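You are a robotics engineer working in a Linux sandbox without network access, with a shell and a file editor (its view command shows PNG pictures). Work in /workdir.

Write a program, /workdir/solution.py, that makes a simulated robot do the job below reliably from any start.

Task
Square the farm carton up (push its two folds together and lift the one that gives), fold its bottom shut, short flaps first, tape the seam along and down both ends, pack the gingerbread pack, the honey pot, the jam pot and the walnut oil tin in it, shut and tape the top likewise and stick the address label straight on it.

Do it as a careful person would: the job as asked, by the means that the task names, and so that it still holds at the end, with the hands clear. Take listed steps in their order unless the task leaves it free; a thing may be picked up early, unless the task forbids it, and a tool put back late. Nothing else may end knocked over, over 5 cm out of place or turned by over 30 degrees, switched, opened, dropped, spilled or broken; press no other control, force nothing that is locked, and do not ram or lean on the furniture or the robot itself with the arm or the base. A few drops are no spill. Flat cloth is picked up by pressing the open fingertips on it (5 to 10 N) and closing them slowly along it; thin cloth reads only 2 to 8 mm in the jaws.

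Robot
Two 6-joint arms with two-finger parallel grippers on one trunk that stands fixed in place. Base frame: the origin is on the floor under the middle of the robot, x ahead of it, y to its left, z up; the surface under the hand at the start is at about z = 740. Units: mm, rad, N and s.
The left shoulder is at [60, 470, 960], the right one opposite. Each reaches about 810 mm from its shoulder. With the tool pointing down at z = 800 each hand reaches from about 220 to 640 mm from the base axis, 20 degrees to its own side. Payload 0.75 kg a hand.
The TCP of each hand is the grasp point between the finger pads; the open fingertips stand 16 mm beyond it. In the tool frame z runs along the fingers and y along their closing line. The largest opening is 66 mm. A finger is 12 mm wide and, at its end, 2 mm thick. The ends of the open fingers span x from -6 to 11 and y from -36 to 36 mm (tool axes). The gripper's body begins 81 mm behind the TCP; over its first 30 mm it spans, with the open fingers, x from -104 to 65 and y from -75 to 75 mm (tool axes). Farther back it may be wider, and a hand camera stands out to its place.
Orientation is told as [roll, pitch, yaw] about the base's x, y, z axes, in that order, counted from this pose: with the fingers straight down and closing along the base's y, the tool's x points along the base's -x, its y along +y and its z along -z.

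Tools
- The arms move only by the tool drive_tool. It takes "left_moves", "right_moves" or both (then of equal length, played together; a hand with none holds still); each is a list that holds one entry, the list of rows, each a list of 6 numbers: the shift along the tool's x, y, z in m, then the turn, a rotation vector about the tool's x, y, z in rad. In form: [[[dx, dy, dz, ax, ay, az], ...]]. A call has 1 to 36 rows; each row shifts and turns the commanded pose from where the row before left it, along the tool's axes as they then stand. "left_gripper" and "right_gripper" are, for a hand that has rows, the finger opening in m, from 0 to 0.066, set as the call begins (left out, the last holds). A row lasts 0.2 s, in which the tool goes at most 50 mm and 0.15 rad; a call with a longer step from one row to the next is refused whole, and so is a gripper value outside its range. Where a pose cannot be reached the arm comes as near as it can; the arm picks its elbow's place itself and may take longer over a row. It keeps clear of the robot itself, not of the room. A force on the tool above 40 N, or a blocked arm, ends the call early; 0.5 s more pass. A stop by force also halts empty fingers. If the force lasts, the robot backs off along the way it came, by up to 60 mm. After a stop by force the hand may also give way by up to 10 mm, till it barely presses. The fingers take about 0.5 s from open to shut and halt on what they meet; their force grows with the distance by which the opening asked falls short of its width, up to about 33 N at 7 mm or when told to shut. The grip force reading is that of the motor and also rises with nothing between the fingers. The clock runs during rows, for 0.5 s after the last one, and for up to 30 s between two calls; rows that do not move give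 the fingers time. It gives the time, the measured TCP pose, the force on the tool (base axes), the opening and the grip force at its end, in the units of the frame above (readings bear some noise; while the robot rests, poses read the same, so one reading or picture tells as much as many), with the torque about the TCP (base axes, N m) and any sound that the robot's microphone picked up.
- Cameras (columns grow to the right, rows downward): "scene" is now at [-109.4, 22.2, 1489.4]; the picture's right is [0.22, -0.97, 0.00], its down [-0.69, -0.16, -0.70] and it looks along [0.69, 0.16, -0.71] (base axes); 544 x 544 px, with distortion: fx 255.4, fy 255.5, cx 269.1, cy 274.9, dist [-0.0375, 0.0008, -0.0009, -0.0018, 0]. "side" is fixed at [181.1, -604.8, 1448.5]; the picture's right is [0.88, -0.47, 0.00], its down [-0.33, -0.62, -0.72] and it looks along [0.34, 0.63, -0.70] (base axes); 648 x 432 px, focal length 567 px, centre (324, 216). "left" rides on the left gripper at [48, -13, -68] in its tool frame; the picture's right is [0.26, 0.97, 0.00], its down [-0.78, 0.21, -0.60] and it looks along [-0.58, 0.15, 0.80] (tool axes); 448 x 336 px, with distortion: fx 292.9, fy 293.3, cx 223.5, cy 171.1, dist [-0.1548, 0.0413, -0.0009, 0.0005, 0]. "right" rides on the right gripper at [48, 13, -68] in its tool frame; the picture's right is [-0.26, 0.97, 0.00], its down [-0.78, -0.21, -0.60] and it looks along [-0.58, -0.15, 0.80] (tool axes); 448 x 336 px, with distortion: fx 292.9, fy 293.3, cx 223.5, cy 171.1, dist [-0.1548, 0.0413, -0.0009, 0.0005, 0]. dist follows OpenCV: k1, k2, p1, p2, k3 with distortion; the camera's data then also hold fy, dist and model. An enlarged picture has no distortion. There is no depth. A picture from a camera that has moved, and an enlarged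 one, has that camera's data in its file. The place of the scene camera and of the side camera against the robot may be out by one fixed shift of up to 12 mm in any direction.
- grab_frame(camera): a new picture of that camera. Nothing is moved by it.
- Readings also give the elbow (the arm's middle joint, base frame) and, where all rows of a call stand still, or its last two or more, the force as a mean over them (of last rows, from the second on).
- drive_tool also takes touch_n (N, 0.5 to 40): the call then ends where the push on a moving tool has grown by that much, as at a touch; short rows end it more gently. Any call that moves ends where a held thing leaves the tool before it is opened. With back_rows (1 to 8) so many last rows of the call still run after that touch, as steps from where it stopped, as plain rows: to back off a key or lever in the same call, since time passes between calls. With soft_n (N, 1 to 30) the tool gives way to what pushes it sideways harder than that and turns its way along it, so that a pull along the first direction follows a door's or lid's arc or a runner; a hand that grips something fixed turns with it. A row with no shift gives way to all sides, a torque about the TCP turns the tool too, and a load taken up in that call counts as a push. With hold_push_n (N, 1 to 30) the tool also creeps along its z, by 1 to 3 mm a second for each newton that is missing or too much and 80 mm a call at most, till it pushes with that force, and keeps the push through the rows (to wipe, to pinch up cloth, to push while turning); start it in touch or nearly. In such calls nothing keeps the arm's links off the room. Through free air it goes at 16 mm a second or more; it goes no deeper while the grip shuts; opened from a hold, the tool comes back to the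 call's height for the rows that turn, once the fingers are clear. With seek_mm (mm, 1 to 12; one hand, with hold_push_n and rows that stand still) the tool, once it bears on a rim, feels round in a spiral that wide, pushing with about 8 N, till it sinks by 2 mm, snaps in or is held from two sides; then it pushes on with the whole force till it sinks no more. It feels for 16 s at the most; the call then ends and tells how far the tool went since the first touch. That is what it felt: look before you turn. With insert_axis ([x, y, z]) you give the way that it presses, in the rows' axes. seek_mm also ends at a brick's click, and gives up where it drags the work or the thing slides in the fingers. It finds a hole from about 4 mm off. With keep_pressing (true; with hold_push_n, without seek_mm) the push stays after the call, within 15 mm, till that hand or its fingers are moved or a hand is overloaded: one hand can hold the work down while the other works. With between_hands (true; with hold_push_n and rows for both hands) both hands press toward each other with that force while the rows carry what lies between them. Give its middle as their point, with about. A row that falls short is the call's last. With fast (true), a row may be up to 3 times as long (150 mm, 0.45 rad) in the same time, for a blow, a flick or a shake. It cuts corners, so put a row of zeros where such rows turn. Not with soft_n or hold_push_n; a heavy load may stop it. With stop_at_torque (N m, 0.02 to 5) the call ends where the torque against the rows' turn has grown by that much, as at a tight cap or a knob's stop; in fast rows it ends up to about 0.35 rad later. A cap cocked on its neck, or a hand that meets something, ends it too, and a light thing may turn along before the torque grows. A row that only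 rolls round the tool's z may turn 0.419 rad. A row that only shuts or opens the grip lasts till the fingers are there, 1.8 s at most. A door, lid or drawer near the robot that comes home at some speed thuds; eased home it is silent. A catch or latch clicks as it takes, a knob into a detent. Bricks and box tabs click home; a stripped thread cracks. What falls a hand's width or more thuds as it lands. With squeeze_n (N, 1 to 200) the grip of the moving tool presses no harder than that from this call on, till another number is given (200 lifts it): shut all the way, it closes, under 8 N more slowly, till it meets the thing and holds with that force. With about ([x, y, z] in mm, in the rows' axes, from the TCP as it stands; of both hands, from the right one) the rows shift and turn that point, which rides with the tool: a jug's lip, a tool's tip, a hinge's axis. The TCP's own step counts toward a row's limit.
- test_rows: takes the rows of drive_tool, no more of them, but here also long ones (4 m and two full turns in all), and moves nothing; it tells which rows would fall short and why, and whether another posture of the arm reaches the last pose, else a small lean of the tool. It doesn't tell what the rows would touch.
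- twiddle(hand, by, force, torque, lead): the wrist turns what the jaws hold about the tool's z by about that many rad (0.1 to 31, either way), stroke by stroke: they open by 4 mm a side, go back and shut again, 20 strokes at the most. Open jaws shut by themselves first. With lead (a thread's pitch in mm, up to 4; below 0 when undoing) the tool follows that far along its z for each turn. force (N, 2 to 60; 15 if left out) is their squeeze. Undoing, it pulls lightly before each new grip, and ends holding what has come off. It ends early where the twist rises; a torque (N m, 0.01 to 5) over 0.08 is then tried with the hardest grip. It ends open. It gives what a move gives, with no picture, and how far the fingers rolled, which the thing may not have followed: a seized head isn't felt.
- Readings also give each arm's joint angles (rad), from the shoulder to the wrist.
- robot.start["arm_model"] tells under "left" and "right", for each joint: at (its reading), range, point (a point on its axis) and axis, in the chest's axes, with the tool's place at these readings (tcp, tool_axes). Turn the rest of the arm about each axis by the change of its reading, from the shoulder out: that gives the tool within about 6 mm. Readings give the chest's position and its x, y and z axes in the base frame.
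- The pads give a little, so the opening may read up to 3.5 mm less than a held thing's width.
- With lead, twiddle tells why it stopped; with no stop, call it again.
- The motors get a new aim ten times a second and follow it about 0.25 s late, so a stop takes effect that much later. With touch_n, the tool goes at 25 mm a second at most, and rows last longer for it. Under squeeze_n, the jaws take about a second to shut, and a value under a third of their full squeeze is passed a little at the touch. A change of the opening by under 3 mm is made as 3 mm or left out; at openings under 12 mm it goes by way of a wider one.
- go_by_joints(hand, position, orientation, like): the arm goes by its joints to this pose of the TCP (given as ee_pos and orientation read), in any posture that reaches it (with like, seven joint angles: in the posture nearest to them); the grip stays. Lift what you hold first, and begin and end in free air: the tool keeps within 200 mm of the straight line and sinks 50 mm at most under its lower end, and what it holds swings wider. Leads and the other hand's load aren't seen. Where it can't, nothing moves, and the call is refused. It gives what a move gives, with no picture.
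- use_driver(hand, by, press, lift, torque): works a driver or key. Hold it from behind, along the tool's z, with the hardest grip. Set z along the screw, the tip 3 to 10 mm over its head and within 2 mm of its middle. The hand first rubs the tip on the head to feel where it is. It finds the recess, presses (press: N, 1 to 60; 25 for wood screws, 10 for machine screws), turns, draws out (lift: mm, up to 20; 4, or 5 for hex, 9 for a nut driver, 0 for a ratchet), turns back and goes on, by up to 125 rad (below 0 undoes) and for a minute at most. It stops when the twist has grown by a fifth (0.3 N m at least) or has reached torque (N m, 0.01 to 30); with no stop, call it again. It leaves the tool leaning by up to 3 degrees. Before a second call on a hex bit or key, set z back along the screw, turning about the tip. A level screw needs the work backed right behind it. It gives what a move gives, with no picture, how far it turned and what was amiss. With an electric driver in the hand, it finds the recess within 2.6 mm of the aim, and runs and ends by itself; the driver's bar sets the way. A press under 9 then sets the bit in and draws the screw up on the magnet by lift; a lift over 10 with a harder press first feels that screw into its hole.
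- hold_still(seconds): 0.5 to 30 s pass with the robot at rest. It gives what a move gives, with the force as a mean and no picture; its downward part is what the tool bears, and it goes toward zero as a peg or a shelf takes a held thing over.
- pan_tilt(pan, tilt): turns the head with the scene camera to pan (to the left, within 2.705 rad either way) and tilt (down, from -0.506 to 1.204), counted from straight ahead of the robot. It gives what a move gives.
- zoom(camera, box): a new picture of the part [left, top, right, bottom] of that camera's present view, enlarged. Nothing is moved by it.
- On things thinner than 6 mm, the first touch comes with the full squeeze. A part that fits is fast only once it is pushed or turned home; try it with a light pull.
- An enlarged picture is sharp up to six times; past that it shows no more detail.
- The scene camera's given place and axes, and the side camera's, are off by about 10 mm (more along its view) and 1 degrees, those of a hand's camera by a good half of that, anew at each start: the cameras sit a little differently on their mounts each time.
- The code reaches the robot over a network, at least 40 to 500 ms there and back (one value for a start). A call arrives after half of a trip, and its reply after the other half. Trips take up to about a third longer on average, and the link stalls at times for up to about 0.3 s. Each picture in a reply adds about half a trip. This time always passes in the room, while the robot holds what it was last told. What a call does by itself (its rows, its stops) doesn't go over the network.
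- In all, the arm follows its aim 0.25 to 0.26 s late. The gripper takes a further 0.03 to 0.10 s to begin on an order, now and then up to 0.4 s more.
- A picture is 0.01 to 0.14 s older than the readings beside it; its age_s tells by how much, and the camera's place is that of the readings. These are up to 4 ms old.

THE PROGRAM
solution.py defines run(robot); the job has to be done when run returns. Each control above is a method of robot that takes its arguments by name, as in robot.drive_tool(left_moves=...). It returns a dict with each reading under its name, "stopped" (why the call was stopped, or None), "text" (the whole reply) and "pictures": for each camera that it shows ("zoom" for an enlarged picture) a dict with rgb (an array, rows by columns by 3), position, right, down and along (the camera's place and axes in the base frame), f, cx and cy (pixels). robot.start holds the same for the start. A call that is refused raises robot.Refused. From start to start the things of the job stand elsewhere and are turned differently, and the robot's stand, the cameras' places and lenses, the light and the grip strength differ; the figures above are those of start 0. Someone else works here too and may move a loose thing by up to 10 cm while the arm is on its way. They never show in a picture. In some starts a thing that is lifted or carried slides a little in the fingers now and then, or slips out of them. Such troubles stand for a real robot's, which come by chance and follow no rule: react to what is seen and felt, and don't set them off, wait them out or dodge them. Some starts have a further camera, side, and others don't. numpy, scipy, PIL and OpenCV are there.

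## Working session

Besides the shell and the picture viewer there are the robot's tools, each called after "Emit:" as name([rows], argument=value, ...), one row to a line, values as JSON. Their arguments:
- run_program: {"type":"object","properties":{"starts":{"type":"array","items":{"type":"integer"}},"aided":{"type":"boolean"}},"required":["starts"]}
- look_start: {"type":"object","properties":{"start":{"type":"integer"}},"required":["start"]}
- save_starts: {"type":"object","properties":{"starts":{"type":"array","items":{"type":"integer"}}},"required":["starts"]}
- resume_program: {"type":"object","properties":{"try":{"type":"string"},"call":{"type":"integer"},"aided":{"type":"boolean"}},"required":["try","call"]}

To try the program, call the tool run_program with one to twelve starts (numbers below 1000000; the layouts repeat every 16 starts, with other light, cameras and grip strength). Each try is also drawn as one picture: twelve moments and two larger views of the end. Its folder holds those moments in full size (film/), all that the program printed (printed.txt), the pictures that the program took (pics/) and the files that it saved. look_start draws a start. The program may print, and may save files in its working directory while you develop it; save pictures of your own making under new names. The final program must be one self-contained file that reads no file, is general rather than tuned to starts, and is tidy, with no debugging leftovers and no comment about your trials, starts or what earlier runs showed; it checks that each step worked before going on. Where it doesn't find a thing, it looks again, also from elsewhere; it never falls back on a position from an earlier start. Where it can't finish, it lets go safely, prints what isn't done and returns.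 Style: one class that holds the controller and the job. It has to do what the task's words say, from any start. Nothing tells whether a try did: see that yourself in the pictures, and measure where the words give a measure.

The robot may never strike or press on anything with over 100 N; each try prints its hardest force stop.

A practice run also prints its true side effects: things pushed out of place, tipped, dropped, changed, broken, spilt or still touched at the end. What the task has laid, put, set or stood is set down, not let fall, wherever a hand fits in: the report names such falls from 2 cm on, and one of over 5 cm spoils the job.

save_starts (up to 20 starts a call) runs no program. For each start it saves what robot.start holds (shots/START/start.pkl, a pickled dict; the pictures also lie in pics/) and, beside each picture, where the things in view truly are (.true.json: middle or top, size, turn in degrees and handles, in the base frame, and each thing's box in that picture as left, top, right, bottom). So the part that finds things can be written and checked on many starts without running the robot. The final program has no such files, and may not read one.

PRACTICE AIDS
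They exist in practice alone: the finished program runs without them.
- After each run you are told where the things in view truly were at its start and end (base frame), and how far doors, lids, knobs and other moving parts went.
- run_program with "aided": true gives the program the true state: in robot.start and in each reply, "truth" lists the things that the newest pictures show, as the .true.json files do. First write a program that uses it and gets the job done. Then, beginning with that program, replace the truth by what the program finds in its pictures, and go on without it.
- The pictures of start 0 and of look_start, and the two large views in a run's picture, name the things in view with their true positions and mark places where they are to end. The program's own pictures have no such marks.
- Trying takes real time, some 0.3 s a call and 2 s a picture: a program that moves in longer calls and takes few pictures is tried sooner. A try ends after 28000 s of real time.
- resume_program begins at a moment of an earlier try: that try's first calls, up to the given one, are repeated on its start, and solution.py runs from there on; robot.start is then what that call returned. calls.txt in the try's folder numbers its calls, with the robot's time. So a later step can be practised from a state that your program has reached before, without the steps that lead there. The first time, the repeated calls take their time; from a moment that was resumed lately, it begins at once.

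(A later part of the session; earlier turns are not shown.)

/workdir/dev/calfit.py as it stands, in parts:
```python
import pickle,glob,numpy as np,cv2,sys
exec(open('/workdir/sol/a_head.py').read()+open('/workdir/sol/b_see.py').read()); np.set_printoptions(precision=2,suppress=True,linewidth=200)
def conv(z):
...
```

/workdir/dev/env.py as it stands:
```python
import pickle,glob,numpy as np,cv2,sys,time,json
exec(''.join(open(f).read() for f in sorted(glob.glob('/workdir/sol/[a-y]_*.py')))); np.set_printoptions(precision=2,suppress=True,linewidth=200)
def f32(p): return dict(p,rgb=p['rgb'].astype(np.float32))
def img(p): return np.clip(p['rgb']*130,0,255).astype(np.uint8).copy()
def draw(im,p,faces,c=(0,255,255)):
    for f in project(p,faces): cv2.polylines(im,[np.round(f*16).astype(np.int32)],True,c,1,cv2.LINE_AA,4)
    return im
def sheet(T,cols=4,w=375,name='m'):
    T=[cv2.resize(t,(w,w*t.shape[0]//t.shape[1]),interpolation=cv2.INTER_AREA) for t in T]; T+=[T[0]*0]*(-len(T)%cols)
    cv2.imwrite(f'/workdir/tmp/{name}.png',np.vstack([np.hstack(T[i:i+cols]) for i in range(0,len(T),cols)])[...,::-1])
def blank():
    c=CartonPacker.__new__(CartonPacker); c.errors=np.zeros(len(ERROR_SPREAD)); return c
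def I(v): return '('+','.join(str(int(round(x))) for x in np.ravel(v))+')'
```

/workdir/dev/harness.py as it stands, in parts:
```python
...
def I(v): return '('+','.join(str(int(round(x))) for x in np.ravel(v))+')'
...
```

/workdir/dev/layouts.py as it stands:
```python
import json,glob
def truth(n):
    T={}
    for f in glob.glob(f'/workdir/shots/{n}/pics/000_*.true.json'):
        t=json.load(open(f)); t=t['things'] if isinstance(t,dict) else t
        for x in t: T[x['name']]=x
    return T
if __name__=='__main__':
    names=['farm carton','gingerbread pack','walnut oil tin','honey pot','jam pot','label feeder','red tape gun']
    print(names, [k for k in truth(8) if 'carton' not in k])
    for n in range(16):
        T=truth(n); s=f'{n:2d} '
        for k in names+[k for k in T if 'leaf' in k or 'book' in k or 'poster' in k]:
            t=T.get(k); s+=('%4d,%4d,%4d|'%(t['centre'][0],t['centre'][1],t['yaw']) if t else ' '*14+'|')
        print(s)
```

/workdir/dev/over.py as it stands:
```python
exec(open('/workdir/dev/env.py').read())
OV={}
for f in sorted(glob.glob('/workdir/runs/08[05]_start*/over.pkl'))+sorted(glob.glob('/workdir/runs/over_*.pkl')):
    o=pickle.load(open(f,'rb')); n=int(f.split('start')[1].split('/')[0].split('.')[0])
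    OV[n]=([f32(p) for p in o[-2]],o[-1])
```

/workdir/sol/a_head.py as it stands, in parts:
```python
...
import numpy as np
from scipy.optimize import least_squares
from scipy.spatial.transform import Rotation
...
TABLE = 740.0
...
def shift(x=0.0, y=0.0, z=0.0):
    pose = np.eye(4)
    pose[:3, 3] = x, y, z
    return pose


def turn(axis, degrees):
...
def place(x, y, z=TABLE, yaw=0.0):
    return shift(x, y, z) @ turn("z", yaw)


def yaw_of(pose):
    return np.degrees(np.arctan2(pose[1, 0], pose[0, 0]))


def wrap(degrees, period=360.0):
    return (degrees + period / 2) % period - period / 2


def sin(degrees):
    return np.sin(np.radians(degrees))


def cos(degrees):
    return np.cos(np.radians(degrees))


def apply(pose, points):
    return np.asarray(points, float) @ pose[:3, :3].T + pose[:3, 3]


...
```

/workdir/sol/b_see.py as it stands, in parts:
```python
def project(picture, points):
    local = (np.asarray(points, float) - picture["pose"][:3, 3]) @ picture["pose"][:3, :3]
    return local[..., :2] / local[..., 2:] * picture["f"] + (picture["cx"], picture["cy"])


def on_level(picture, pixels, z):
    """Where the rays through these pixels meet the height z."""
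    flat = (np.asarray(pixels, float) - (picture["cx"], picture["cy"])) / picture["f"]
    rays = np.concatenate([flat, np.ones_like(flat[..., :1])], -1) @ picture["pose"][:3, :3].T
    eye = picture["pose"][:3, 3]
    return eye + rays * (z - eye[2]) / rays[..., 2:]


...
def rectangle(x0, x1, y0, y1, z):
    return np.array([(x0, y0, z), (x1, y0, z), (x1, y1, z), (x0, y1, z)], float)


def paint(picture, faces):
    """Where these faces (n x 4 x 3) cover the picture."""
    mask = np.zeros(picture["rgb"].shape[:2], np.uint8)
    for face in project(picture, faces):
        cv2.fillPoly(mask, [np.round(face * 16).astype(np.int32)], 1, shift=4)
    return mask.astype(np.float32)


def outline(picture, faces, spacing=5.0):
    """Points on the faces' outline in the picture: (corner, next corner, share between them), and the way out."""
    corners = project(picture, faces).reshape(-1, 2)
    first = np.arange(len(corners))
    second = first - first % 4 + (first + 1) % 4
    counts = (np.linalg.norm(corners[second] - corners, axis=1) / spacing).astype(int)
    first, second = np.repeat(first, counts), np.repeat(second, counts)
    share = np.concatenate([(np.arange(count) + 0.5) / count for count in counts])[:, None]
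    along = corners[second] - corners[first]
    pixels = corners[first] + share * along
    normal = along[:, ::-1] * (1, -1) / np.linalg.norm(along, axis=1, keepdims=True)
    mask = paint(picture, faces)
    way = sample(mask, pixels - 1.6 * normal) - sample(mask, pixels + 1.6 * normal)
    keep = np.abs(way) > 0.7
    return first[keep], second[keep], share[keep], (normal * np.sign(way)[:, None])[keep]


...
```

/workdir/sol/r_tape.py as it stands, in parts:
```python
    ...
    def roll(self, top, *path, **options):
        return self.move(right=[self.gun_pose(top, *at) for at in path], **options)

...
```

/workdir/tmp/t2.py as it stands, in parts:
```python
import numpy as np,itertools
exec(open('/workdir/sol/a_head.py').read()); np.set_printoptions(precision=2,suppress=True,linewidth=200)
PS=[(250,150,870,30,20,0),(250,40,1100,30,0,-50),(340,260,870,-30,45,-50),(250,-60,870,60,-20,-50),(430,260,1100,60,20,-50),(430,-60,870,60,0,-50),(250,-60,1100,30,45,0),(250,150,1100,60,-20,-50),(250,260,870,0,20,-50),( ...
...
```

```bash
cd /workdir && python3 - <<'E'
import re
s=open('sol/b_see.py').read()
old=s[s.index('def paint(picture, faces):'):s.index('def outline(')]
new='''def block(x0, x1, y0, y1, z0, z1):
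    return np.concatenate([rectangle(x0, x1, y0, y1, z0), rectangle(x0, x1, y0, y1, z1)])


def drum(x, y, radius, z0, z1):
    return np.array([(x + radius * cos(a), y + radius * sin(a), z) for z in (z0, z1) for a in range(0, 360, 20)])


def shape(*parts):
    """Convex parts, each given by its corners, as one array."""
    return np.array([np.resize(part, (max(map(len, parts)), 3)) for part in parts])


def paint(picture, parts):
    """Where these convex parts cover the picture."""
    mask = np.zeros(picture["rgb"].shape[:2], np.uint8)
    for corners in np.round(project(picture, parts).clip(-2000, 2000) * 16).astype(np.int32):
        cv2.fillConvexPoly(mask, cv2.convexHull(corners), 1, shift=4)
    return mask


'''
s=s.replace(old,new).replace('mask = paint(picture, faces)\n','mask = paint(picture, faces).astype(np.float32)\n')
open('sol/b_see.py','w').write(s)
s=open('sol/a_head.py').read()
s=s.replace('import least_squares','import least_squares, minimize')
open('sol/a_head.py','w').write(s)
E
cat > sol/c_find.py <<'E'


# Ranges of hue, saturation and brightness, all against the table's grey.
COLOURS = {
    "grey": (-180, 180, 0, 0.2, 0.68, 1.4), "white": (-180, 180, 0, 0.2, 1.45, 9), "dark": (-180, 180, 0, 0.3, 0, 0.66),
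    "card": (42, 70, 0.26, 0.66, 0.4, 1.7), "orange": (33, 57, 0.7, 9, 0.4, 9), "yellow": (73, 92, 0.6, 9, 1.0, 9),
    "purple": (-60, -22, 0.4, 9, 0.45, 9), "green": (105, 160, 0.22, 9, 0.2, 9), "red": (-8, 24, 0.7, 9, 0.4, 9),
}

# How things are told: the colour, the parts that have it, and the turn after which they look the same.
LOOKS = {
    "gingerbread pack": ("orange", shape(block(-60, 60, -24, 24, 0, 42)), 180),
    "walnut oil tin": ("green", shape(block(-24, 24, -15, 15, 0, 62)), 180),
    "honey pot": ("yellow", shape(drum(0, 0, 25, 48, 58)), 0),
    "jam pot": ("purple", shape(drum(0, 0, 25, 48, 58)), 0),
    "tape gun": ("red", shape(drum(23, 6, 37, 54, 54), block(-153, -33, -28, -6, 14, 44)), 360),
    "label": ("white", shape(rectangle(-50, 50, -32, 32, 75)), 180),
    "poster": ("white", shape(apply(turn("y", -60), rectangle(0, 297, -210, 210, 0))), 360),
    "flat carton": ("card", shape(block(-135, 135, -190, 190, 0, 10)), 180),
}


def coloured(picture, *names):
    if "tint" not in picture:
        red, green, blue = np.log(picture["rgb"] + 0.02).transpose(2, 0, 1)
        picture["tint"] = np.dstack([np.degrees(np.arctan2(green - blue, red - green)),
                                     np.hypot(green - blue, red - green), picture["rgb"].max(2)])
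    return np.any([cv2.inRange(picture["tint"], COLOURS[name][::2], COLOURS[name][1::2]) for name in names], axis=0)


def evidence_for(picture, own):
    """For each pixel: 1 where it is the thing's own, -1 on the table or the poster, a little less than 0 elsewhere."""
    against = np.where(coloured(picture, "grey", "white"), -1.0, np.where(coloured(picture, "dark"), 0.0, -0.3))
    return cv2.GaussianBlur(np.where(own, 1.0, against).astype(np.float32), (0, 0), 1.5)


def fit_shape(picture, evidence, parts_of, start, steps, rounds=(1, 0.3)):
    """The numbers near `start` for which the parts cover the most evidence, and how much they cover."""
    def loss(scaled):
        mask = paint(picture, parts_of(scaled * steps))
        return -cv2.mean(evidence, mask)[0] * cv2.countNonZero(mask)

    scaled = np.divide(start, steps)
    for size in rounds:
        simplex = np.vstack([scaled, scaled + size * np.eye(len(steps))])
        best = minimize(loss, scaled, method="Nelder-Mead",
                        options={"initial_simplex": simplex, "xatol": size / 25, "fatol": np.inf})
        scaled = best.x
    return scaled * steps, -best.fun


def agreement(picture, own, parts):
    """How well the parts and the coloured patches that they touch match, from 0 to 1; dark pixels may hide them."""
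    mask = paint(picture, parts) > 0
    patches = cv2.connectedComponents(np.uint8(own))[1]
    counts = np.bincount(patches[mask & own], minlength=patches.max() + 1)
    touched = (counts > 0.1 * counts.sum())[patches]
    hidden = mask & ~own & coloured(picture, "dark")
    return (mask & own).sum() / max(1, ((mask | touched) & ~hidden).sum() + 0.25 * hidden.sum())


def own_pixels(picture, colour):
    """The pixels of that colour, with the print on them filled in."""
    size = int(picture["f"] / 110) | 1
    own = cv2.morphologyEx(np.uint8(coloured(picture, colour)), cv2.MORPH_CLOSE, np.ones((size, size)))
    own = cv2.morphologyEx(own, cv2.MORPH_OPEN, np.ones((3, 3)))
    return cv2.drawContours(own, cv2.findContours(own, cv2.RETR_EXTERNAL, cv2.CHAIN_APPROX_SIMPLE)[0], -1, 1, -1) > 0


def find_thing(picture, name, near=None):
    """The thing's pose on the table and how well it matches; the search starts at `near` or at each patch."""
    colour, parts, period = LOOKS[name]
    own, middle = own_pixels(picture, colour), parts[0].mean(0)
    starts = []
    if near is None:
        _, _, stats, centres = cv2.connectedComponentsWithStats(np.uint8(own))
        for area, centre in zip(stats[1:, 4], on_level(picture, centres[1:], TABLE + middle[2])):
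            expected = paint(picture, parts[:1] - middle + centre).sum()
            if 150 < centre[0] < 950 and abs(centre[1]) < 750 and 0.25 * expected < area < 2.5 * expected:
                starts += [[place(*centre[:2], TABLE, yaw) @ shift(*-middle[:2]) for yaw in range(0, period or 1, 30)]]
    else:
        starts = [[near]]
    evidence, found = evidence_for(picture, own), []
    steps = np.array([np.ptp(parts[0], axis=0).max() / 10] * 2 + [10] * (period > 0))

    def parts_of(numbers):
        return apply(place(*numbers[:2], TABLE, *numbers[2:]), parts)

    for poses in starts:
        tries = [fit_shape(picture, evidence, parts_of, (*pose[:2, 3], yaw_of(pose))[:len(steps)], steps, (1,))
                 for pose in poses]
        numbers = fit_shape(picture, evidence, parts_of, max(tries, key=lambda fit: fit[1])[0], steps, (0.5, 0.15))[0]
        found.append((place(*numbers[:2], TABLE, *numbers[2:]), agreement(picture, own, parts_of(numbers))))
    return max(found, key=lambda fit: fit[1], default=(None, 0.0))
E
cat > tmp/t1.py <<'E'
exec(open('/workdir/dev/over.py').read())
TN={'tape gun':('red tape gun',0),'label':('address label',90),'flat carton':('farm carton',90),'poster':('leaflet',90)}
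T=[]
for n,(P,t) in OV.items():
    t0=time.time(); out=[]; im=img(P[0])
    for name in LOOKS:
        pose,q=find_thing(P[0],name)
        if pose is None: out.append(name[:3]+' NONE'); continue
        q2=q
        if name not in('poster',):
            p=min(P[1:],key=lambda p:np.abs(project(p,pose[:3,3])-272).max()); pose,q2=find_thing(p,name,pose)
        for part in project(P[0],apply(pose,LOOKS[name][1])): cv2.polylines(im,[cv2.convexHull(np.round(part*16).astype(np.int32))],True,(0,255,255),1,cv2.LINE_AA,4)
        tn,dy=TN.get(name,(name,0))
        if tn in t:
            tp=place(*t[tn]['centre'][:2],TABLE,t[tn]['yaw']+dy)@shift(y=-80*(name=='flat carton'))
            out.append(f"{name[:3]}{I(pose[:2,3]-tp[:2,3])}{wrap(yaw_of(pose)-yaw_of(tp),LOOKS[name][2]) if LOOKS[name][2] else 0:.0f} q{q*10:.0f}{q2*10:.0f}")
        else: out.append(f"{name[:3]}@{I(pose[:2,3])}{yaw_of(pose):.0f} q{q*10:.0f}")
    print(n,*out,f'{time.time()-t0:.1f}s'); T.append(im[:400])
sheet(T,3,500)
E
python3 tmp/t1.py
```

```text
15 gin(-1,-1)-1 q57 wal(-2,0)-7 q78 hon(1,1)0 q89 jam(0,2)0 q99 tap(13,2)1 q89 lab(0,2)1 q910 pos(-83,-11)0 q1010 fla(1,0)1 q910 1.4s
5 gin(6,0)0 q89 wal(4,-1)-14 q66 hon(0,1)0 q89 jam(-1,2)0 q89 tap(7,7)1 q89 lab(7,0)-1 q910 pos(-81,-15)-1 q99 fla(3,-3)1 q1010 1.3s
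9 gin NONE wal(-1,0)-14 q67 hon(-2,2)0 q89 jam(-2,2)0 q89 tap(10,4)1 q89 lab(1,2)0 q1010 pos(-82,13)1 q99 fla(1,0)1 q1010 1.2s
0 gin(1,2)0 q89 wal(1,2)-11 q77 hon(2,5)0 q89 jam(0,5)0 q89 tap(13,9)1 q89 lab(3,5)1 q910 pos@(726,52)-2 q10 fla(4,4)-0 q1010 1.4s
10 gin(-8,0)2 q89 wal(-9,-2)-11 q68 hon(-6,3)0 q88 jam(-7,2)0 q89 tap(6,3)1 q89 lab(-6,1)-0 q910 pos(-88,22)0 q1010 fla(-5,0)1 q99 1.4s
14 gin(0,-2)2 q68 wal(0,-1)7 q77 hon(0,-3)0 q89 jam(0,-3)0 q89 tap(13,-3)1 q89 lab(5,-1)-1 q910 pos(-76,-21)-1 q99 fla(4,-2)2 q1010 1.4s
2 gin(1,-1)-1 q89 wal(-2,-3)9 q78 hon(-2,-1)0 q89 jam(-3,-1)0 q89 tap(8,1)1 q89 lab(0,-1)0 q910 pos@(689,27)4 q9 fla(-1,-2)1 q1010 1.5s
3 gin(-2,-1)1 q67 wal(-5,0)-16 q78 hon(-3,2)0 q88 jam(-5,2)0 q89 tap(10,5)1 q89 lab(-3,1)-1 q910 pos(-86,8)1 q99 fla@(356,-81)-82 q9 1.5s
6 gin(3,1)1 q69 wal(4,2)10 q79 hon(5,1)0 q89 jam(5,2)0 q99 tap(17,6)1 q89 lab(6,2)-0 q910 pos(-77,-7)-1 q1010 fla(7,0)1 q910 1.6s
```

```bash
cd /workdir && sed -i 's/"orange": (33, 57,/"orange": (33, 62,/' sol/c_find.py && cat > tmp/t2.py <<'E'
exec(open('/workdir/dev/over.py').read())
T=[]
for n in (0,14,3,9,5):
    P,t=OV[n]
    for name,tn,r in (('gingerbread pack',0,85),('walnut oil tin',0,55),('honey pot',0,55),('tape gun','red tape gun',150)):
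        pose,q=find_thing(P[0],name); c=pose[:3,3]+(0,0,30)
        p=min(P[1:],key=lambda p:np.abs(project(p,c)-272).max()); pose,q=find_thing(p,name,pose)
        u,v=project(p,c); h=r*p['f']/np.linalg.norm(c-p['pose'][:3,3]); M=np.float32([[130/h,0,130-u*130/h],[0,130/h,130-v*130/h]])
        im=img(p); own=own_pixels(p,LOOKS[name][0]); im[own]=im[own]//2+np.uint8([100,0,100]); im=cv2.warpAffine(im,M,(260,260))
        for part in project(p,apply(pose,LOOKS[name][1])): cv2.polylines(im,[cv2.convexHull(np.round((part@M[:,:2].T+M[:,2])*16).astype(np.int32))],True,(0,255,255),1,cv2.LINE_AA,4)
        T.append(im)
sheet([T[i*4+j] for j in range(4) for i in range(5)],5,260)
E
python3 tmp/t2.py
```

```text
(no output)
```

View /workdir/tmp/m.png

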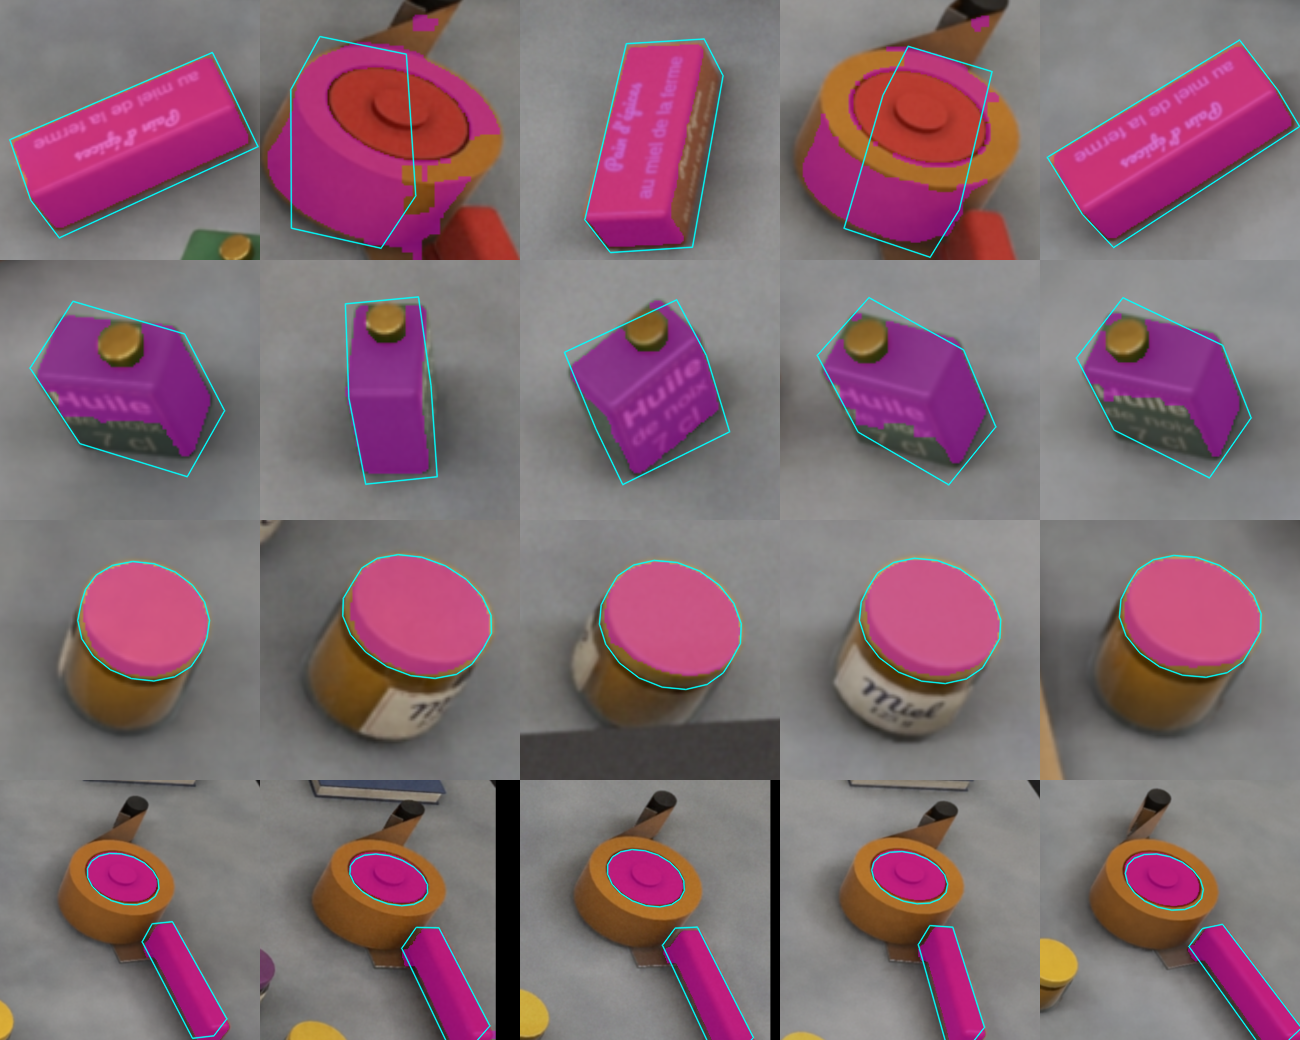

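```bash
cd /workdir && python3 - <<'E'
s=open('sol/c_find.py').read()
a=s.index('COLOURS = {'); b=s.index('# How things are told')
s=s[:a]+'''COLOURS = {
    "grey": [(-180, 180, 0, 0.16, 0.68, 1.4)],
    "white": [(-180, 180, 0, 0.2, 1.45, 9)],
    "dark": [(-180, 180, 0, 0.3, 0, 0.66)],
    "card": [(48, 70, 0.26, 0.64, 0.4, 1.7)],
    "orange": [(25, 48, 0.25, 9, 0.4, 9), (48, 56, 0.6, 9, 0.4, 9), (56, 62, 0.6, 9, 1.42, 9)],
    "yellow": [(73, 92, 0.55, 9, 0.95, 9)],
    "purple": [(-60, -22, 0.35, 9, 0.45, 9)],
    "green": [(98, 170, 0.13, 9, 0.2, 1.3)],
    "red": [(-8, 24, 0.6, 9, 0.4, 9)],
}

'''+s[b:]
s=s.replace('''    return np.any([cv2.inRange(picture["tint"], COLOURS[name][::2], COLOURS[name][1::2]) for name in names], axis=0)''',
'''    return np.any([cv2.inRange(picture["tint"], span[::2], span[1::2]) for name in names for span in COLOURS[name]], 0)''')
a=s.index('def own_pixels'); b=s.index('def find_thing')
s=s[:a]+'''def own_pixels(picture, colour):
    """The patches of that colour, each filled out to its hull, so that the print on them is included."""
    size = int(picture["f"] / 200) | 1
    own = cv2.morphologyEx(np.uint8(coloured(picture, colour)), cv2.MORPH_OPEN, np.ones((2, 2)), anchor=(0, 0))
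    own = cv2.morphologyEx(np.roll(own, 1, (0, 1)), cv2.MORPH_CLOSE, np.ones((size, size)))
    for contour in cv2.findContours(own, cv2.RETR_EXTERNAL, cv2.CHAIN_APPROX_SIMPLE)[0]:
        cv2.fillConvexPoly(own, cv2.convexHull(contour), 1)
    return own > 0


'''+s[b:]
s=s.replace('''    own = cv2.morphologyEx(np.uint8(coloured(picture, colour)), cv2.MORPH_OPEN, np.ones((2, 2)), anchor=(0, 0))
    own = cv2.morphologyEx(np.roll(own, 1, (0, 1)), cv2.MORPH_CLOSE, np.ones((size, size)))''','''    own = cv2.morphologyEx(cv2.medianBlur(np.uint8(coloured(picture, colour)), 5), cv2.MORPH_CLOSE, np.ones((size, size)))''')
open('sol/c_find.py','w').write(s)
E
cat > tmp/t3.py <<'E'
exec(open('/workdir/dev/over.py').read())
M={'walnut oil tin':(lambda a:shape(block(-a[0],a[0],-a[1],a[1],a[3],a[2])),[24,15,60,0]),'gingerbread pack':(lambda a:shape(block(-a[0],a[0],-a[1],a[1],a[3],a[2])),[60,24,42,0]),
'tape gun':(lambda a:shape(drum(a[0],a[1],a[2],56,56),block(a[3],a[4],a[5]-11,a[5]+11,29-a[6],29+a[6])),[23,6,37,-153,-33,-17,15]),
'jam pot':(lambda a:shape(drum(0,0,a[0],a[1],a[2])),[25,48,58]),'honey pot':(lambda a:shape(drum(0,0,a[0],a[1],a[2])),[25,48,58]),
'flat carton':(lambda a:shape(block(a[0],a[1],a[2],a[3],0,10)),[-135,135,-270,110])}
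D={}
for n,(P,t) in OV.items():
    off=np.mean([find_thing(min(P[1:],key=lambda p:np.abs(project(p,t[k]['centre'])-272).max()),k,place(*t[k]['centre'][:2],TABLE,t[k]['yaw']))[0][:2,3]-t[k]['centre'][:2] for k in ('jam pot','gingerbread pack')],0)
    for name in M:
        tn={'tape gun':'red tape gun','flat carton':'farm carton'}.get(name,name)
        if tn not in t: continue
        c=np.array(t[tn]['centre']); p=min(P[1:],key=lambda p:np.abs(project(p,c)-272).max())
        D.setdefault(name,[]).append((p,evidence_for(p,own_pixels(p,LOOKS[name][0])),place(*(c[:2]+off),TABLE,t[tn]['yaw']+90*(name=='flat carton'))))
for name,(f,a0) in M.items():
    def loss(a): return -sum(float((e*paint(p,apply(T,f(a)))).sum()) for p,e,T in D[name])
    a=np.array(a0,float)
    for sz in (4,1.5): a=minimize(loss,a,method='Nelder-Mead',options={'initial_simplex':np.vstack([a,a+sz*np.eye(len(a))]),'xatol':.2,'fatol':np.inf}).x
    print(name,a)
E
python3 tmp/t3.py; python3 tmp/t1.py
```

```text
walnut oil tin [22.47 13.73 60.07  1.06]
gingerbread pack [59.05 22.94 43.14  0.38]
tape gun [  35.26   10.81   37.59 -151.37  -25.68  -13.76   17.82]
jam pot [24.27 46.59 57.96]
honey pot [24.45 48.63 57.94]
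flat carton [-134.96  137.98 -271.14  108.66]
15 gin(-1,0)-1 q910 wal(-2,0)-5 q99 hon(1,1)0 q99 jam(0,2)0 q910 tap(14,2)1 q99 lab(0,2)1 q910 pos(-84,-9)-0 q1010 fla(2,0)1 q1010 1.7s
5 gin(6,0)-0 q1010 wal(4,-1)-9 q89 hon(0,1)0 q89 jam(0,1)0 q89 tap(8,8)1 q89 lab(7,0)-1 q1010 pos(-81,-15)-1 q1010 fla(3,-2)1 q1010 1.8s
9 gin(1,2)-1 q99 wal(-1,0)-9 q89 hon(-1,1)0 q89 jam(-1,2)0 q89 tap(11,4)1 q99 lab(1,2)0 q1010 pos(-83,14)0 q1010 fla(1,0)1 q1010 1.7s
0 gin(2,3)0 q1010 wal(1,3)-8 q99 hon(2,5)0 q89 jam(1,5)0 q89 tap(13,10)1 q99 lab(2,5)1 q1010 pos@(726,52)-2 q10 fla(4,5)-0 q1010 1.6s
10 gin(-6,0)1 q1010 wal(-7,0)-6 q89 hon(-6,2)0 q88 jam(-6,2)0 q99 tap(6,2)1 q89 lab(-6,1)-0 q1010 pos(-88,22)0 q1010 fla(-4,1)1 q99 1.5s
14 gin(1,-2)1 q1010 wal(0,-1)3 q89 hon(0,-3)0 q89 jam(0,-3)0 q89 tap(13,-2)1 q89 lab(5,-1)-0 q910 pos(-76,-20)-2 q1010 fla(4,-2)1 q1010 1.5s
2 gin(0,-1)-1 q1010 wal(-1,-3)5 q89 hon(-2,-1)0 q89 jam(-2,-1)0 q89 tap(9,2)1 q99 lab(0,-1)-0 q1010 pos@(688,27)4 q10 fla(0,-2)1 q1010 1.7s
3 gin(-2,0)1 q910 wal(-4,0)-6 q89 hon(-3,1)0 q89 jam(-5,2)0 q89 tap(9,6)1 q99 lab(-3,1)-1 q910 pos(-87,10)-0 q1010 fla@(357,-82)98 q9 1.5s
6 gin(4,1)0 q99 wal(4,1)5 q99 hon(5,1)0 q89 jam(5,2)0 q99 tap(17,6)1 q99 lab(6,2)-0 q1010 pos(-78,-8)-1 q1010 fla(8,-1)1 q1010 1.4s
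```

```bash
cd /workdir && python3 - <<'E'
s=open('sol/c_find.py').read()
s=s.replace('block(-60, 60, -24, 24, 0, 42)','block(-59, 59, -23, 23, 0, 43)').replace('block(-24, 24, -15, 15, 0, 62)','block(-22.5, 22.5, -13.7, 13.7, 1, 60)')
s=s.replace('drum(0, 0, 25, 48, 58)','drum(0, 0, 24.4, 48, 58)').replace('shape(drum(23, 6, 37, 54, 54), block(-153, -33, -28, -6, 14, 44))','shape(drum(35, 11, 37.5, 56, 56), block(-151, -26, -25, -3, 11, 47))')
s=s.replace('block(-135, 135, -190, 190, 0, 10)','block(-136, 136, -190, 190, 0, 10)')
open('sol/c_find.py','w').write(s)
E
sed -i 's/:.0f} q{q\*10:.0f}{q2\*10:.0f}/:.1f} q{q2*100:.0f}/' tmp/t1.py; python3 tmp/t1.py
```

```text
15 gin(-1,0)-0.3 q98 wal(-1,0)-0.4 q96 hon(1,1)0.0 q96 jam(0,2)0.0 q97 tap(2,0)-0.3 q95 lab(0,2)0.6 q99 pos(-84,-9)-0.4 q97 fla(1,0)0.8 q96 1.6s
5 gin(6,0)-0.2 q98 wal(4,-1)0.1 q98 hon(0,1)0.0 q93 jam(0,1)0.0 q95 tap(-1,4)-0.1 q93 lab(7,0)-0.8 q97 pos(-81,-15)-1.2 q98 fla(4,-2)0.6 q99 1.6s
9 gin(1,2)-0.3 q98 wal(0,1)-0.5 q96 hon(-1,1)0.0 q93 jam(-1,2)0.0 q96 tap(0,3)0.6 q92 lab(1,2)0.1 q98 pos(-83,14)0.3 q96 fla(1,0)0.7 q99 1.6s
0 gin(2,4)-0.6 q98 wal(2,4)-0.3 q98 hon(2,5)0.0 q93 jam(1,5)0.0 q96 tap(3,6)0.0 q94 lab(2,5)1.1 q98 pos@(726,52)-2 q10 fla(4,5)-0.3 q99 1.6s
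10 gin(-7,0)0.7 q98 wal(-7,0)-0.1 q96 hon(-5,2)0.0 q86 jam(-6,2)0.0 q96 tap(-6,2)0.6 q94 lab(-6,1)-0.1 q98 pos(-88,22)0.1 q97 fla(-4,0)1.3 q94 1.3s
14 gin(1,-2)0.6 q98 wal(1,-1)-0.2 q97 hon(0,-3)0.0 q95 jam(0,-3)0.0 q97 tap(1,-5)-0.1 q95 lab(5,-1)-0.1 q97 pos(-76,-20)-2.4 q96 fla(4,-1)1.2 q98 1.2s
2 gin(0,-1)-0.7 q97 wal(-1,-3)-0.8 q96 hon(-1,-2)0.0 q95 jam(-2,-2)0.0 q96 tap(-2,-2)0.0 q93 lab(0,-1)-0.1 q99 pos@(688,27)4 q10 fla(0,-2)0.7 q99 1.5s
3 gin(-3,0)0.0 q98 wal(-3,0)-0.5 q99 hon(-2,1)0.0 q89 jam(-4,2)0.0 q96 tap(-3,3)0.4 q92 lab(-3,1)-0.7 q98 pos(-87,10)-0.2 q98 fla@(357,-82)-83 q9 1.6s
6 gin(5,1)0.3 q94 wal(5,2)1.6 q97 hon(6,1)0.0 q91 jam(5,1)0.0 q97 tap(6,1)0.5 q96 lab(6,2)-0.0 q99 pos(-78,-8)-0.6 q96 fla(7,-1)0.7 q95 1.4s
```

View /workdir/tmp/m.png

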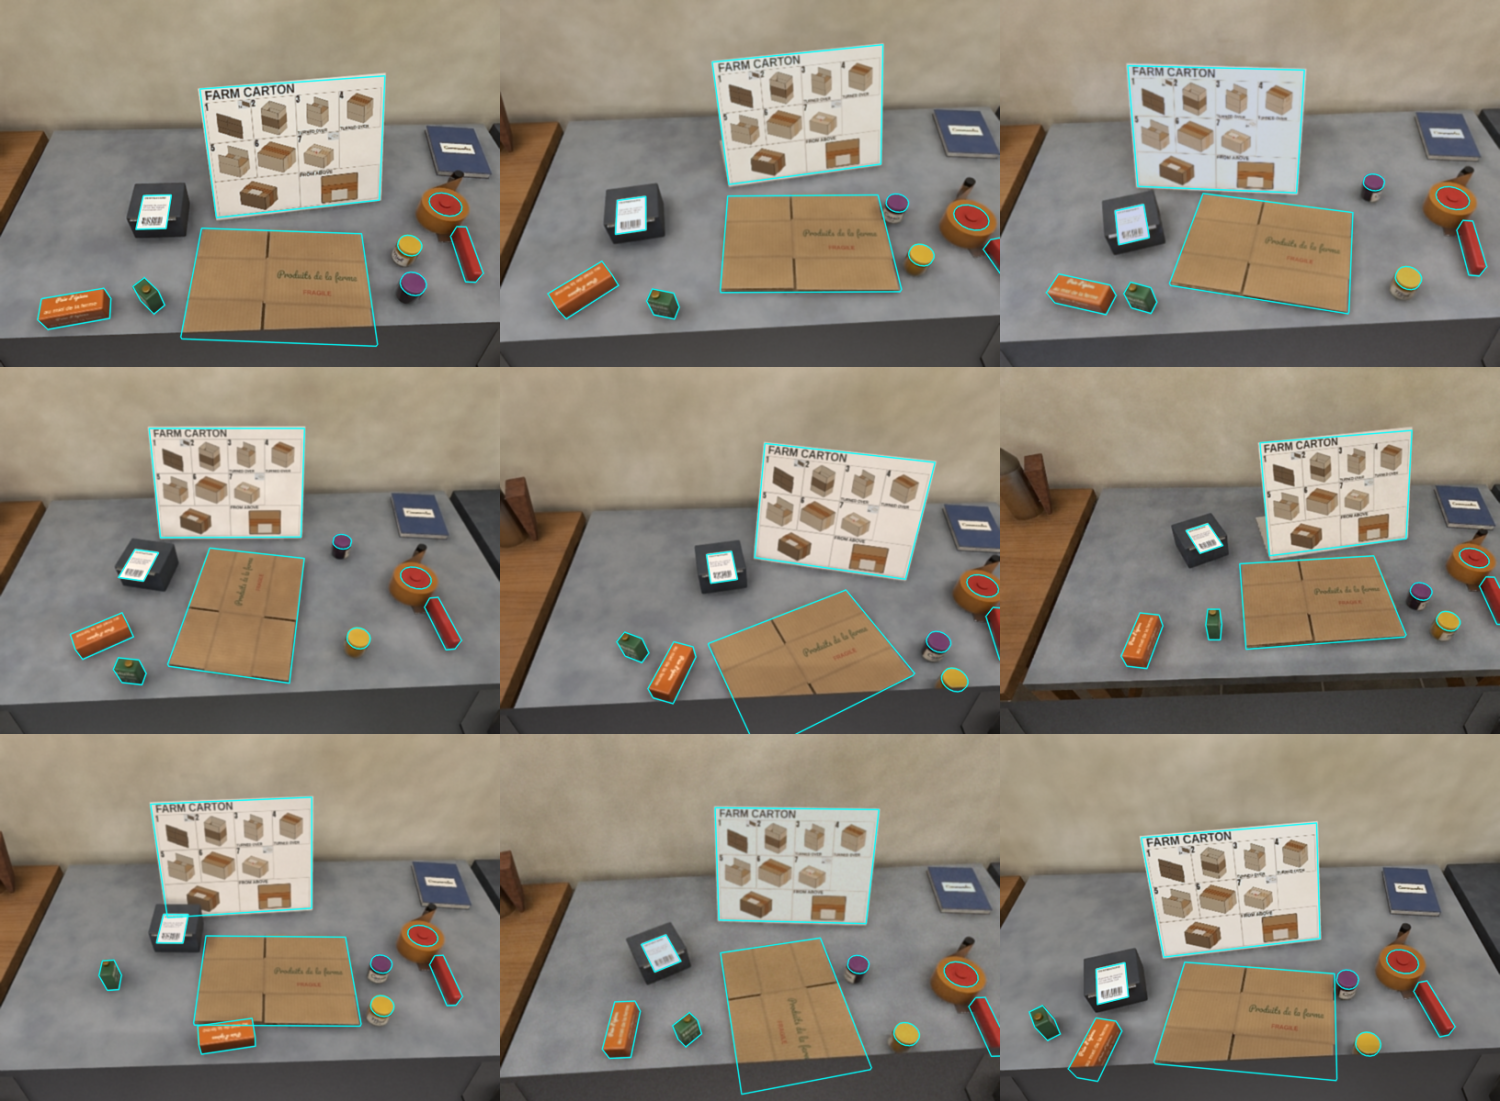

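```bash
cd /workdir && cat > tmp/t3.py <<'E'
exec(open('/workdir/dev/over.py').read())
D=[]
for n,(P,t) in OV.items():
    if 'leaflet' not in t: continue
    p=P[0]; off=np.mean([find_thing(p,k,place(*t[k]['centre'][:2],TABLE,t[k]['yaw']))[0][:2,3]-t[k]['centre'][:2] for k in ('jam pot','gingerbread pack')],0)
    D.append((p,evidence_for(p,own_pixels(p,'white')),place(*(np.array(t['leaflet']['centre'][:2])+off),TABLE,t['leaflet']['yaw']+90)))
f=lambda a:shape(apply(shift(a[0])@turn('y',-a[1]),rectangle(0,a[2],-a[3],a[3],0)))
def loss(a): return -sum(float((e*paint(p,apply(T,f(a)))).sum()) for p,e,T in D)
a=np.array([-85,60,297,210.])
for sz in (6,2,1): a=minimize(loss,a,method='Nelder-Mead',options={'initial_simplex':np.vstack([a,a+sz*np.eye(len(a))]),'xatol':.1,'fatol':np.inf}).x
print(a)
P,t=OV[6]; p=P[2]; im=img(p)
P2,t=OV[14]; sheet([im[:300],img(P2[2])[:300]],2,700)
E
python3 tmp/t3.py; python3 dev/layouts.py 2>/dev/null | head -40
```

```text
[-87.9   63.67 303.49 210.06]
['farm carton', 'gingerbread pack', 'walnut oil tin', 'honey pot', 'jam pot', 'label feeder', 'red tape gun'] ['gingerbread pack', 'honey pot', 'jam pot', 'walnut oil tin', 'address label', 'label feeder']
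 0               | 371, 338, 119| 270, 254, -99| 317,-242, 121| 633,-263,  -9| 576, 261,-104|              |
 1  450, -90, -90| 327, 157, 119| 377, 294, -36| 379,-433,-105| 498,-404,  65| 581, 150, -90|              |
 2  449,  17, -93| 274,  55,  98| 444, 340,   4| 322,-289,-107| 443,-315,-101|              |              |
 3               | 309, 289,  -1| 292, 142, -47| 238,-318, 131| 433,-260,-171| 512, 227, -63|              |
 4  353,  99,-107| 310, 414, 126| 342, 295,  13| 361,-263,  77| 251,-282, -79| 570, 195, -72|              |
 5  435, -48, -94| 317, 349, 128| 268, 179,  74| 341,-358,  92| 490,-348,-120| 502, 265, -82|              |
 6  339,  80, -99| 251, 327, -13| 313, 449,-149| 218,-236,  55| 384,-225, -70| 415, 315, -75|              |
 7  355,   1, -98| 386, 346,-158| 630,  96,  21| 367,-349,  76| 553,-354,-130| 503, 184, -92|              |
 8  450, -40, -90| 372, 336, 129| 431, 117, 152| 328,-372,-177| 514,-386, -32| 581, 200, -90|              |
 9  438,  39,-104| 307, 352,-106| 287, 227,  71| 291,-316,-117| 568,-313, -39| 479, 265, -76|              |
10  274, -55, -68| 279, 168, 160| 340, 261,  65| 214,-417,   2| 308,-415, -97| 572,  72, -81|              | 679,-241,-104|
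11  311,  41, -99| 387, 260, 153| 571, 112, 166| 315,-330, -44| 462,-335,-163|              |              | 651,-180, -87|
12  400, -40, -90| 360, 322, -69| 252, 181, 102| 310,-380, -90| 384,-382, -62| 531, 200, -90|              |
13               | 252, 254,  -9| 340, 421, -41| 326,-258, -73| 480,-259, -63|              |              |
14  473, -89, -88| 352, 246, -10| 383,  86,  -2| 360,-451, -60| 452,-417, -36| 663, 134, -64|              |
15  333,  18, -95| 268, 350, -80| 287, 206,-134| 379,-346,-155| 284,-328,  17| 508, 212, -90|              |
```

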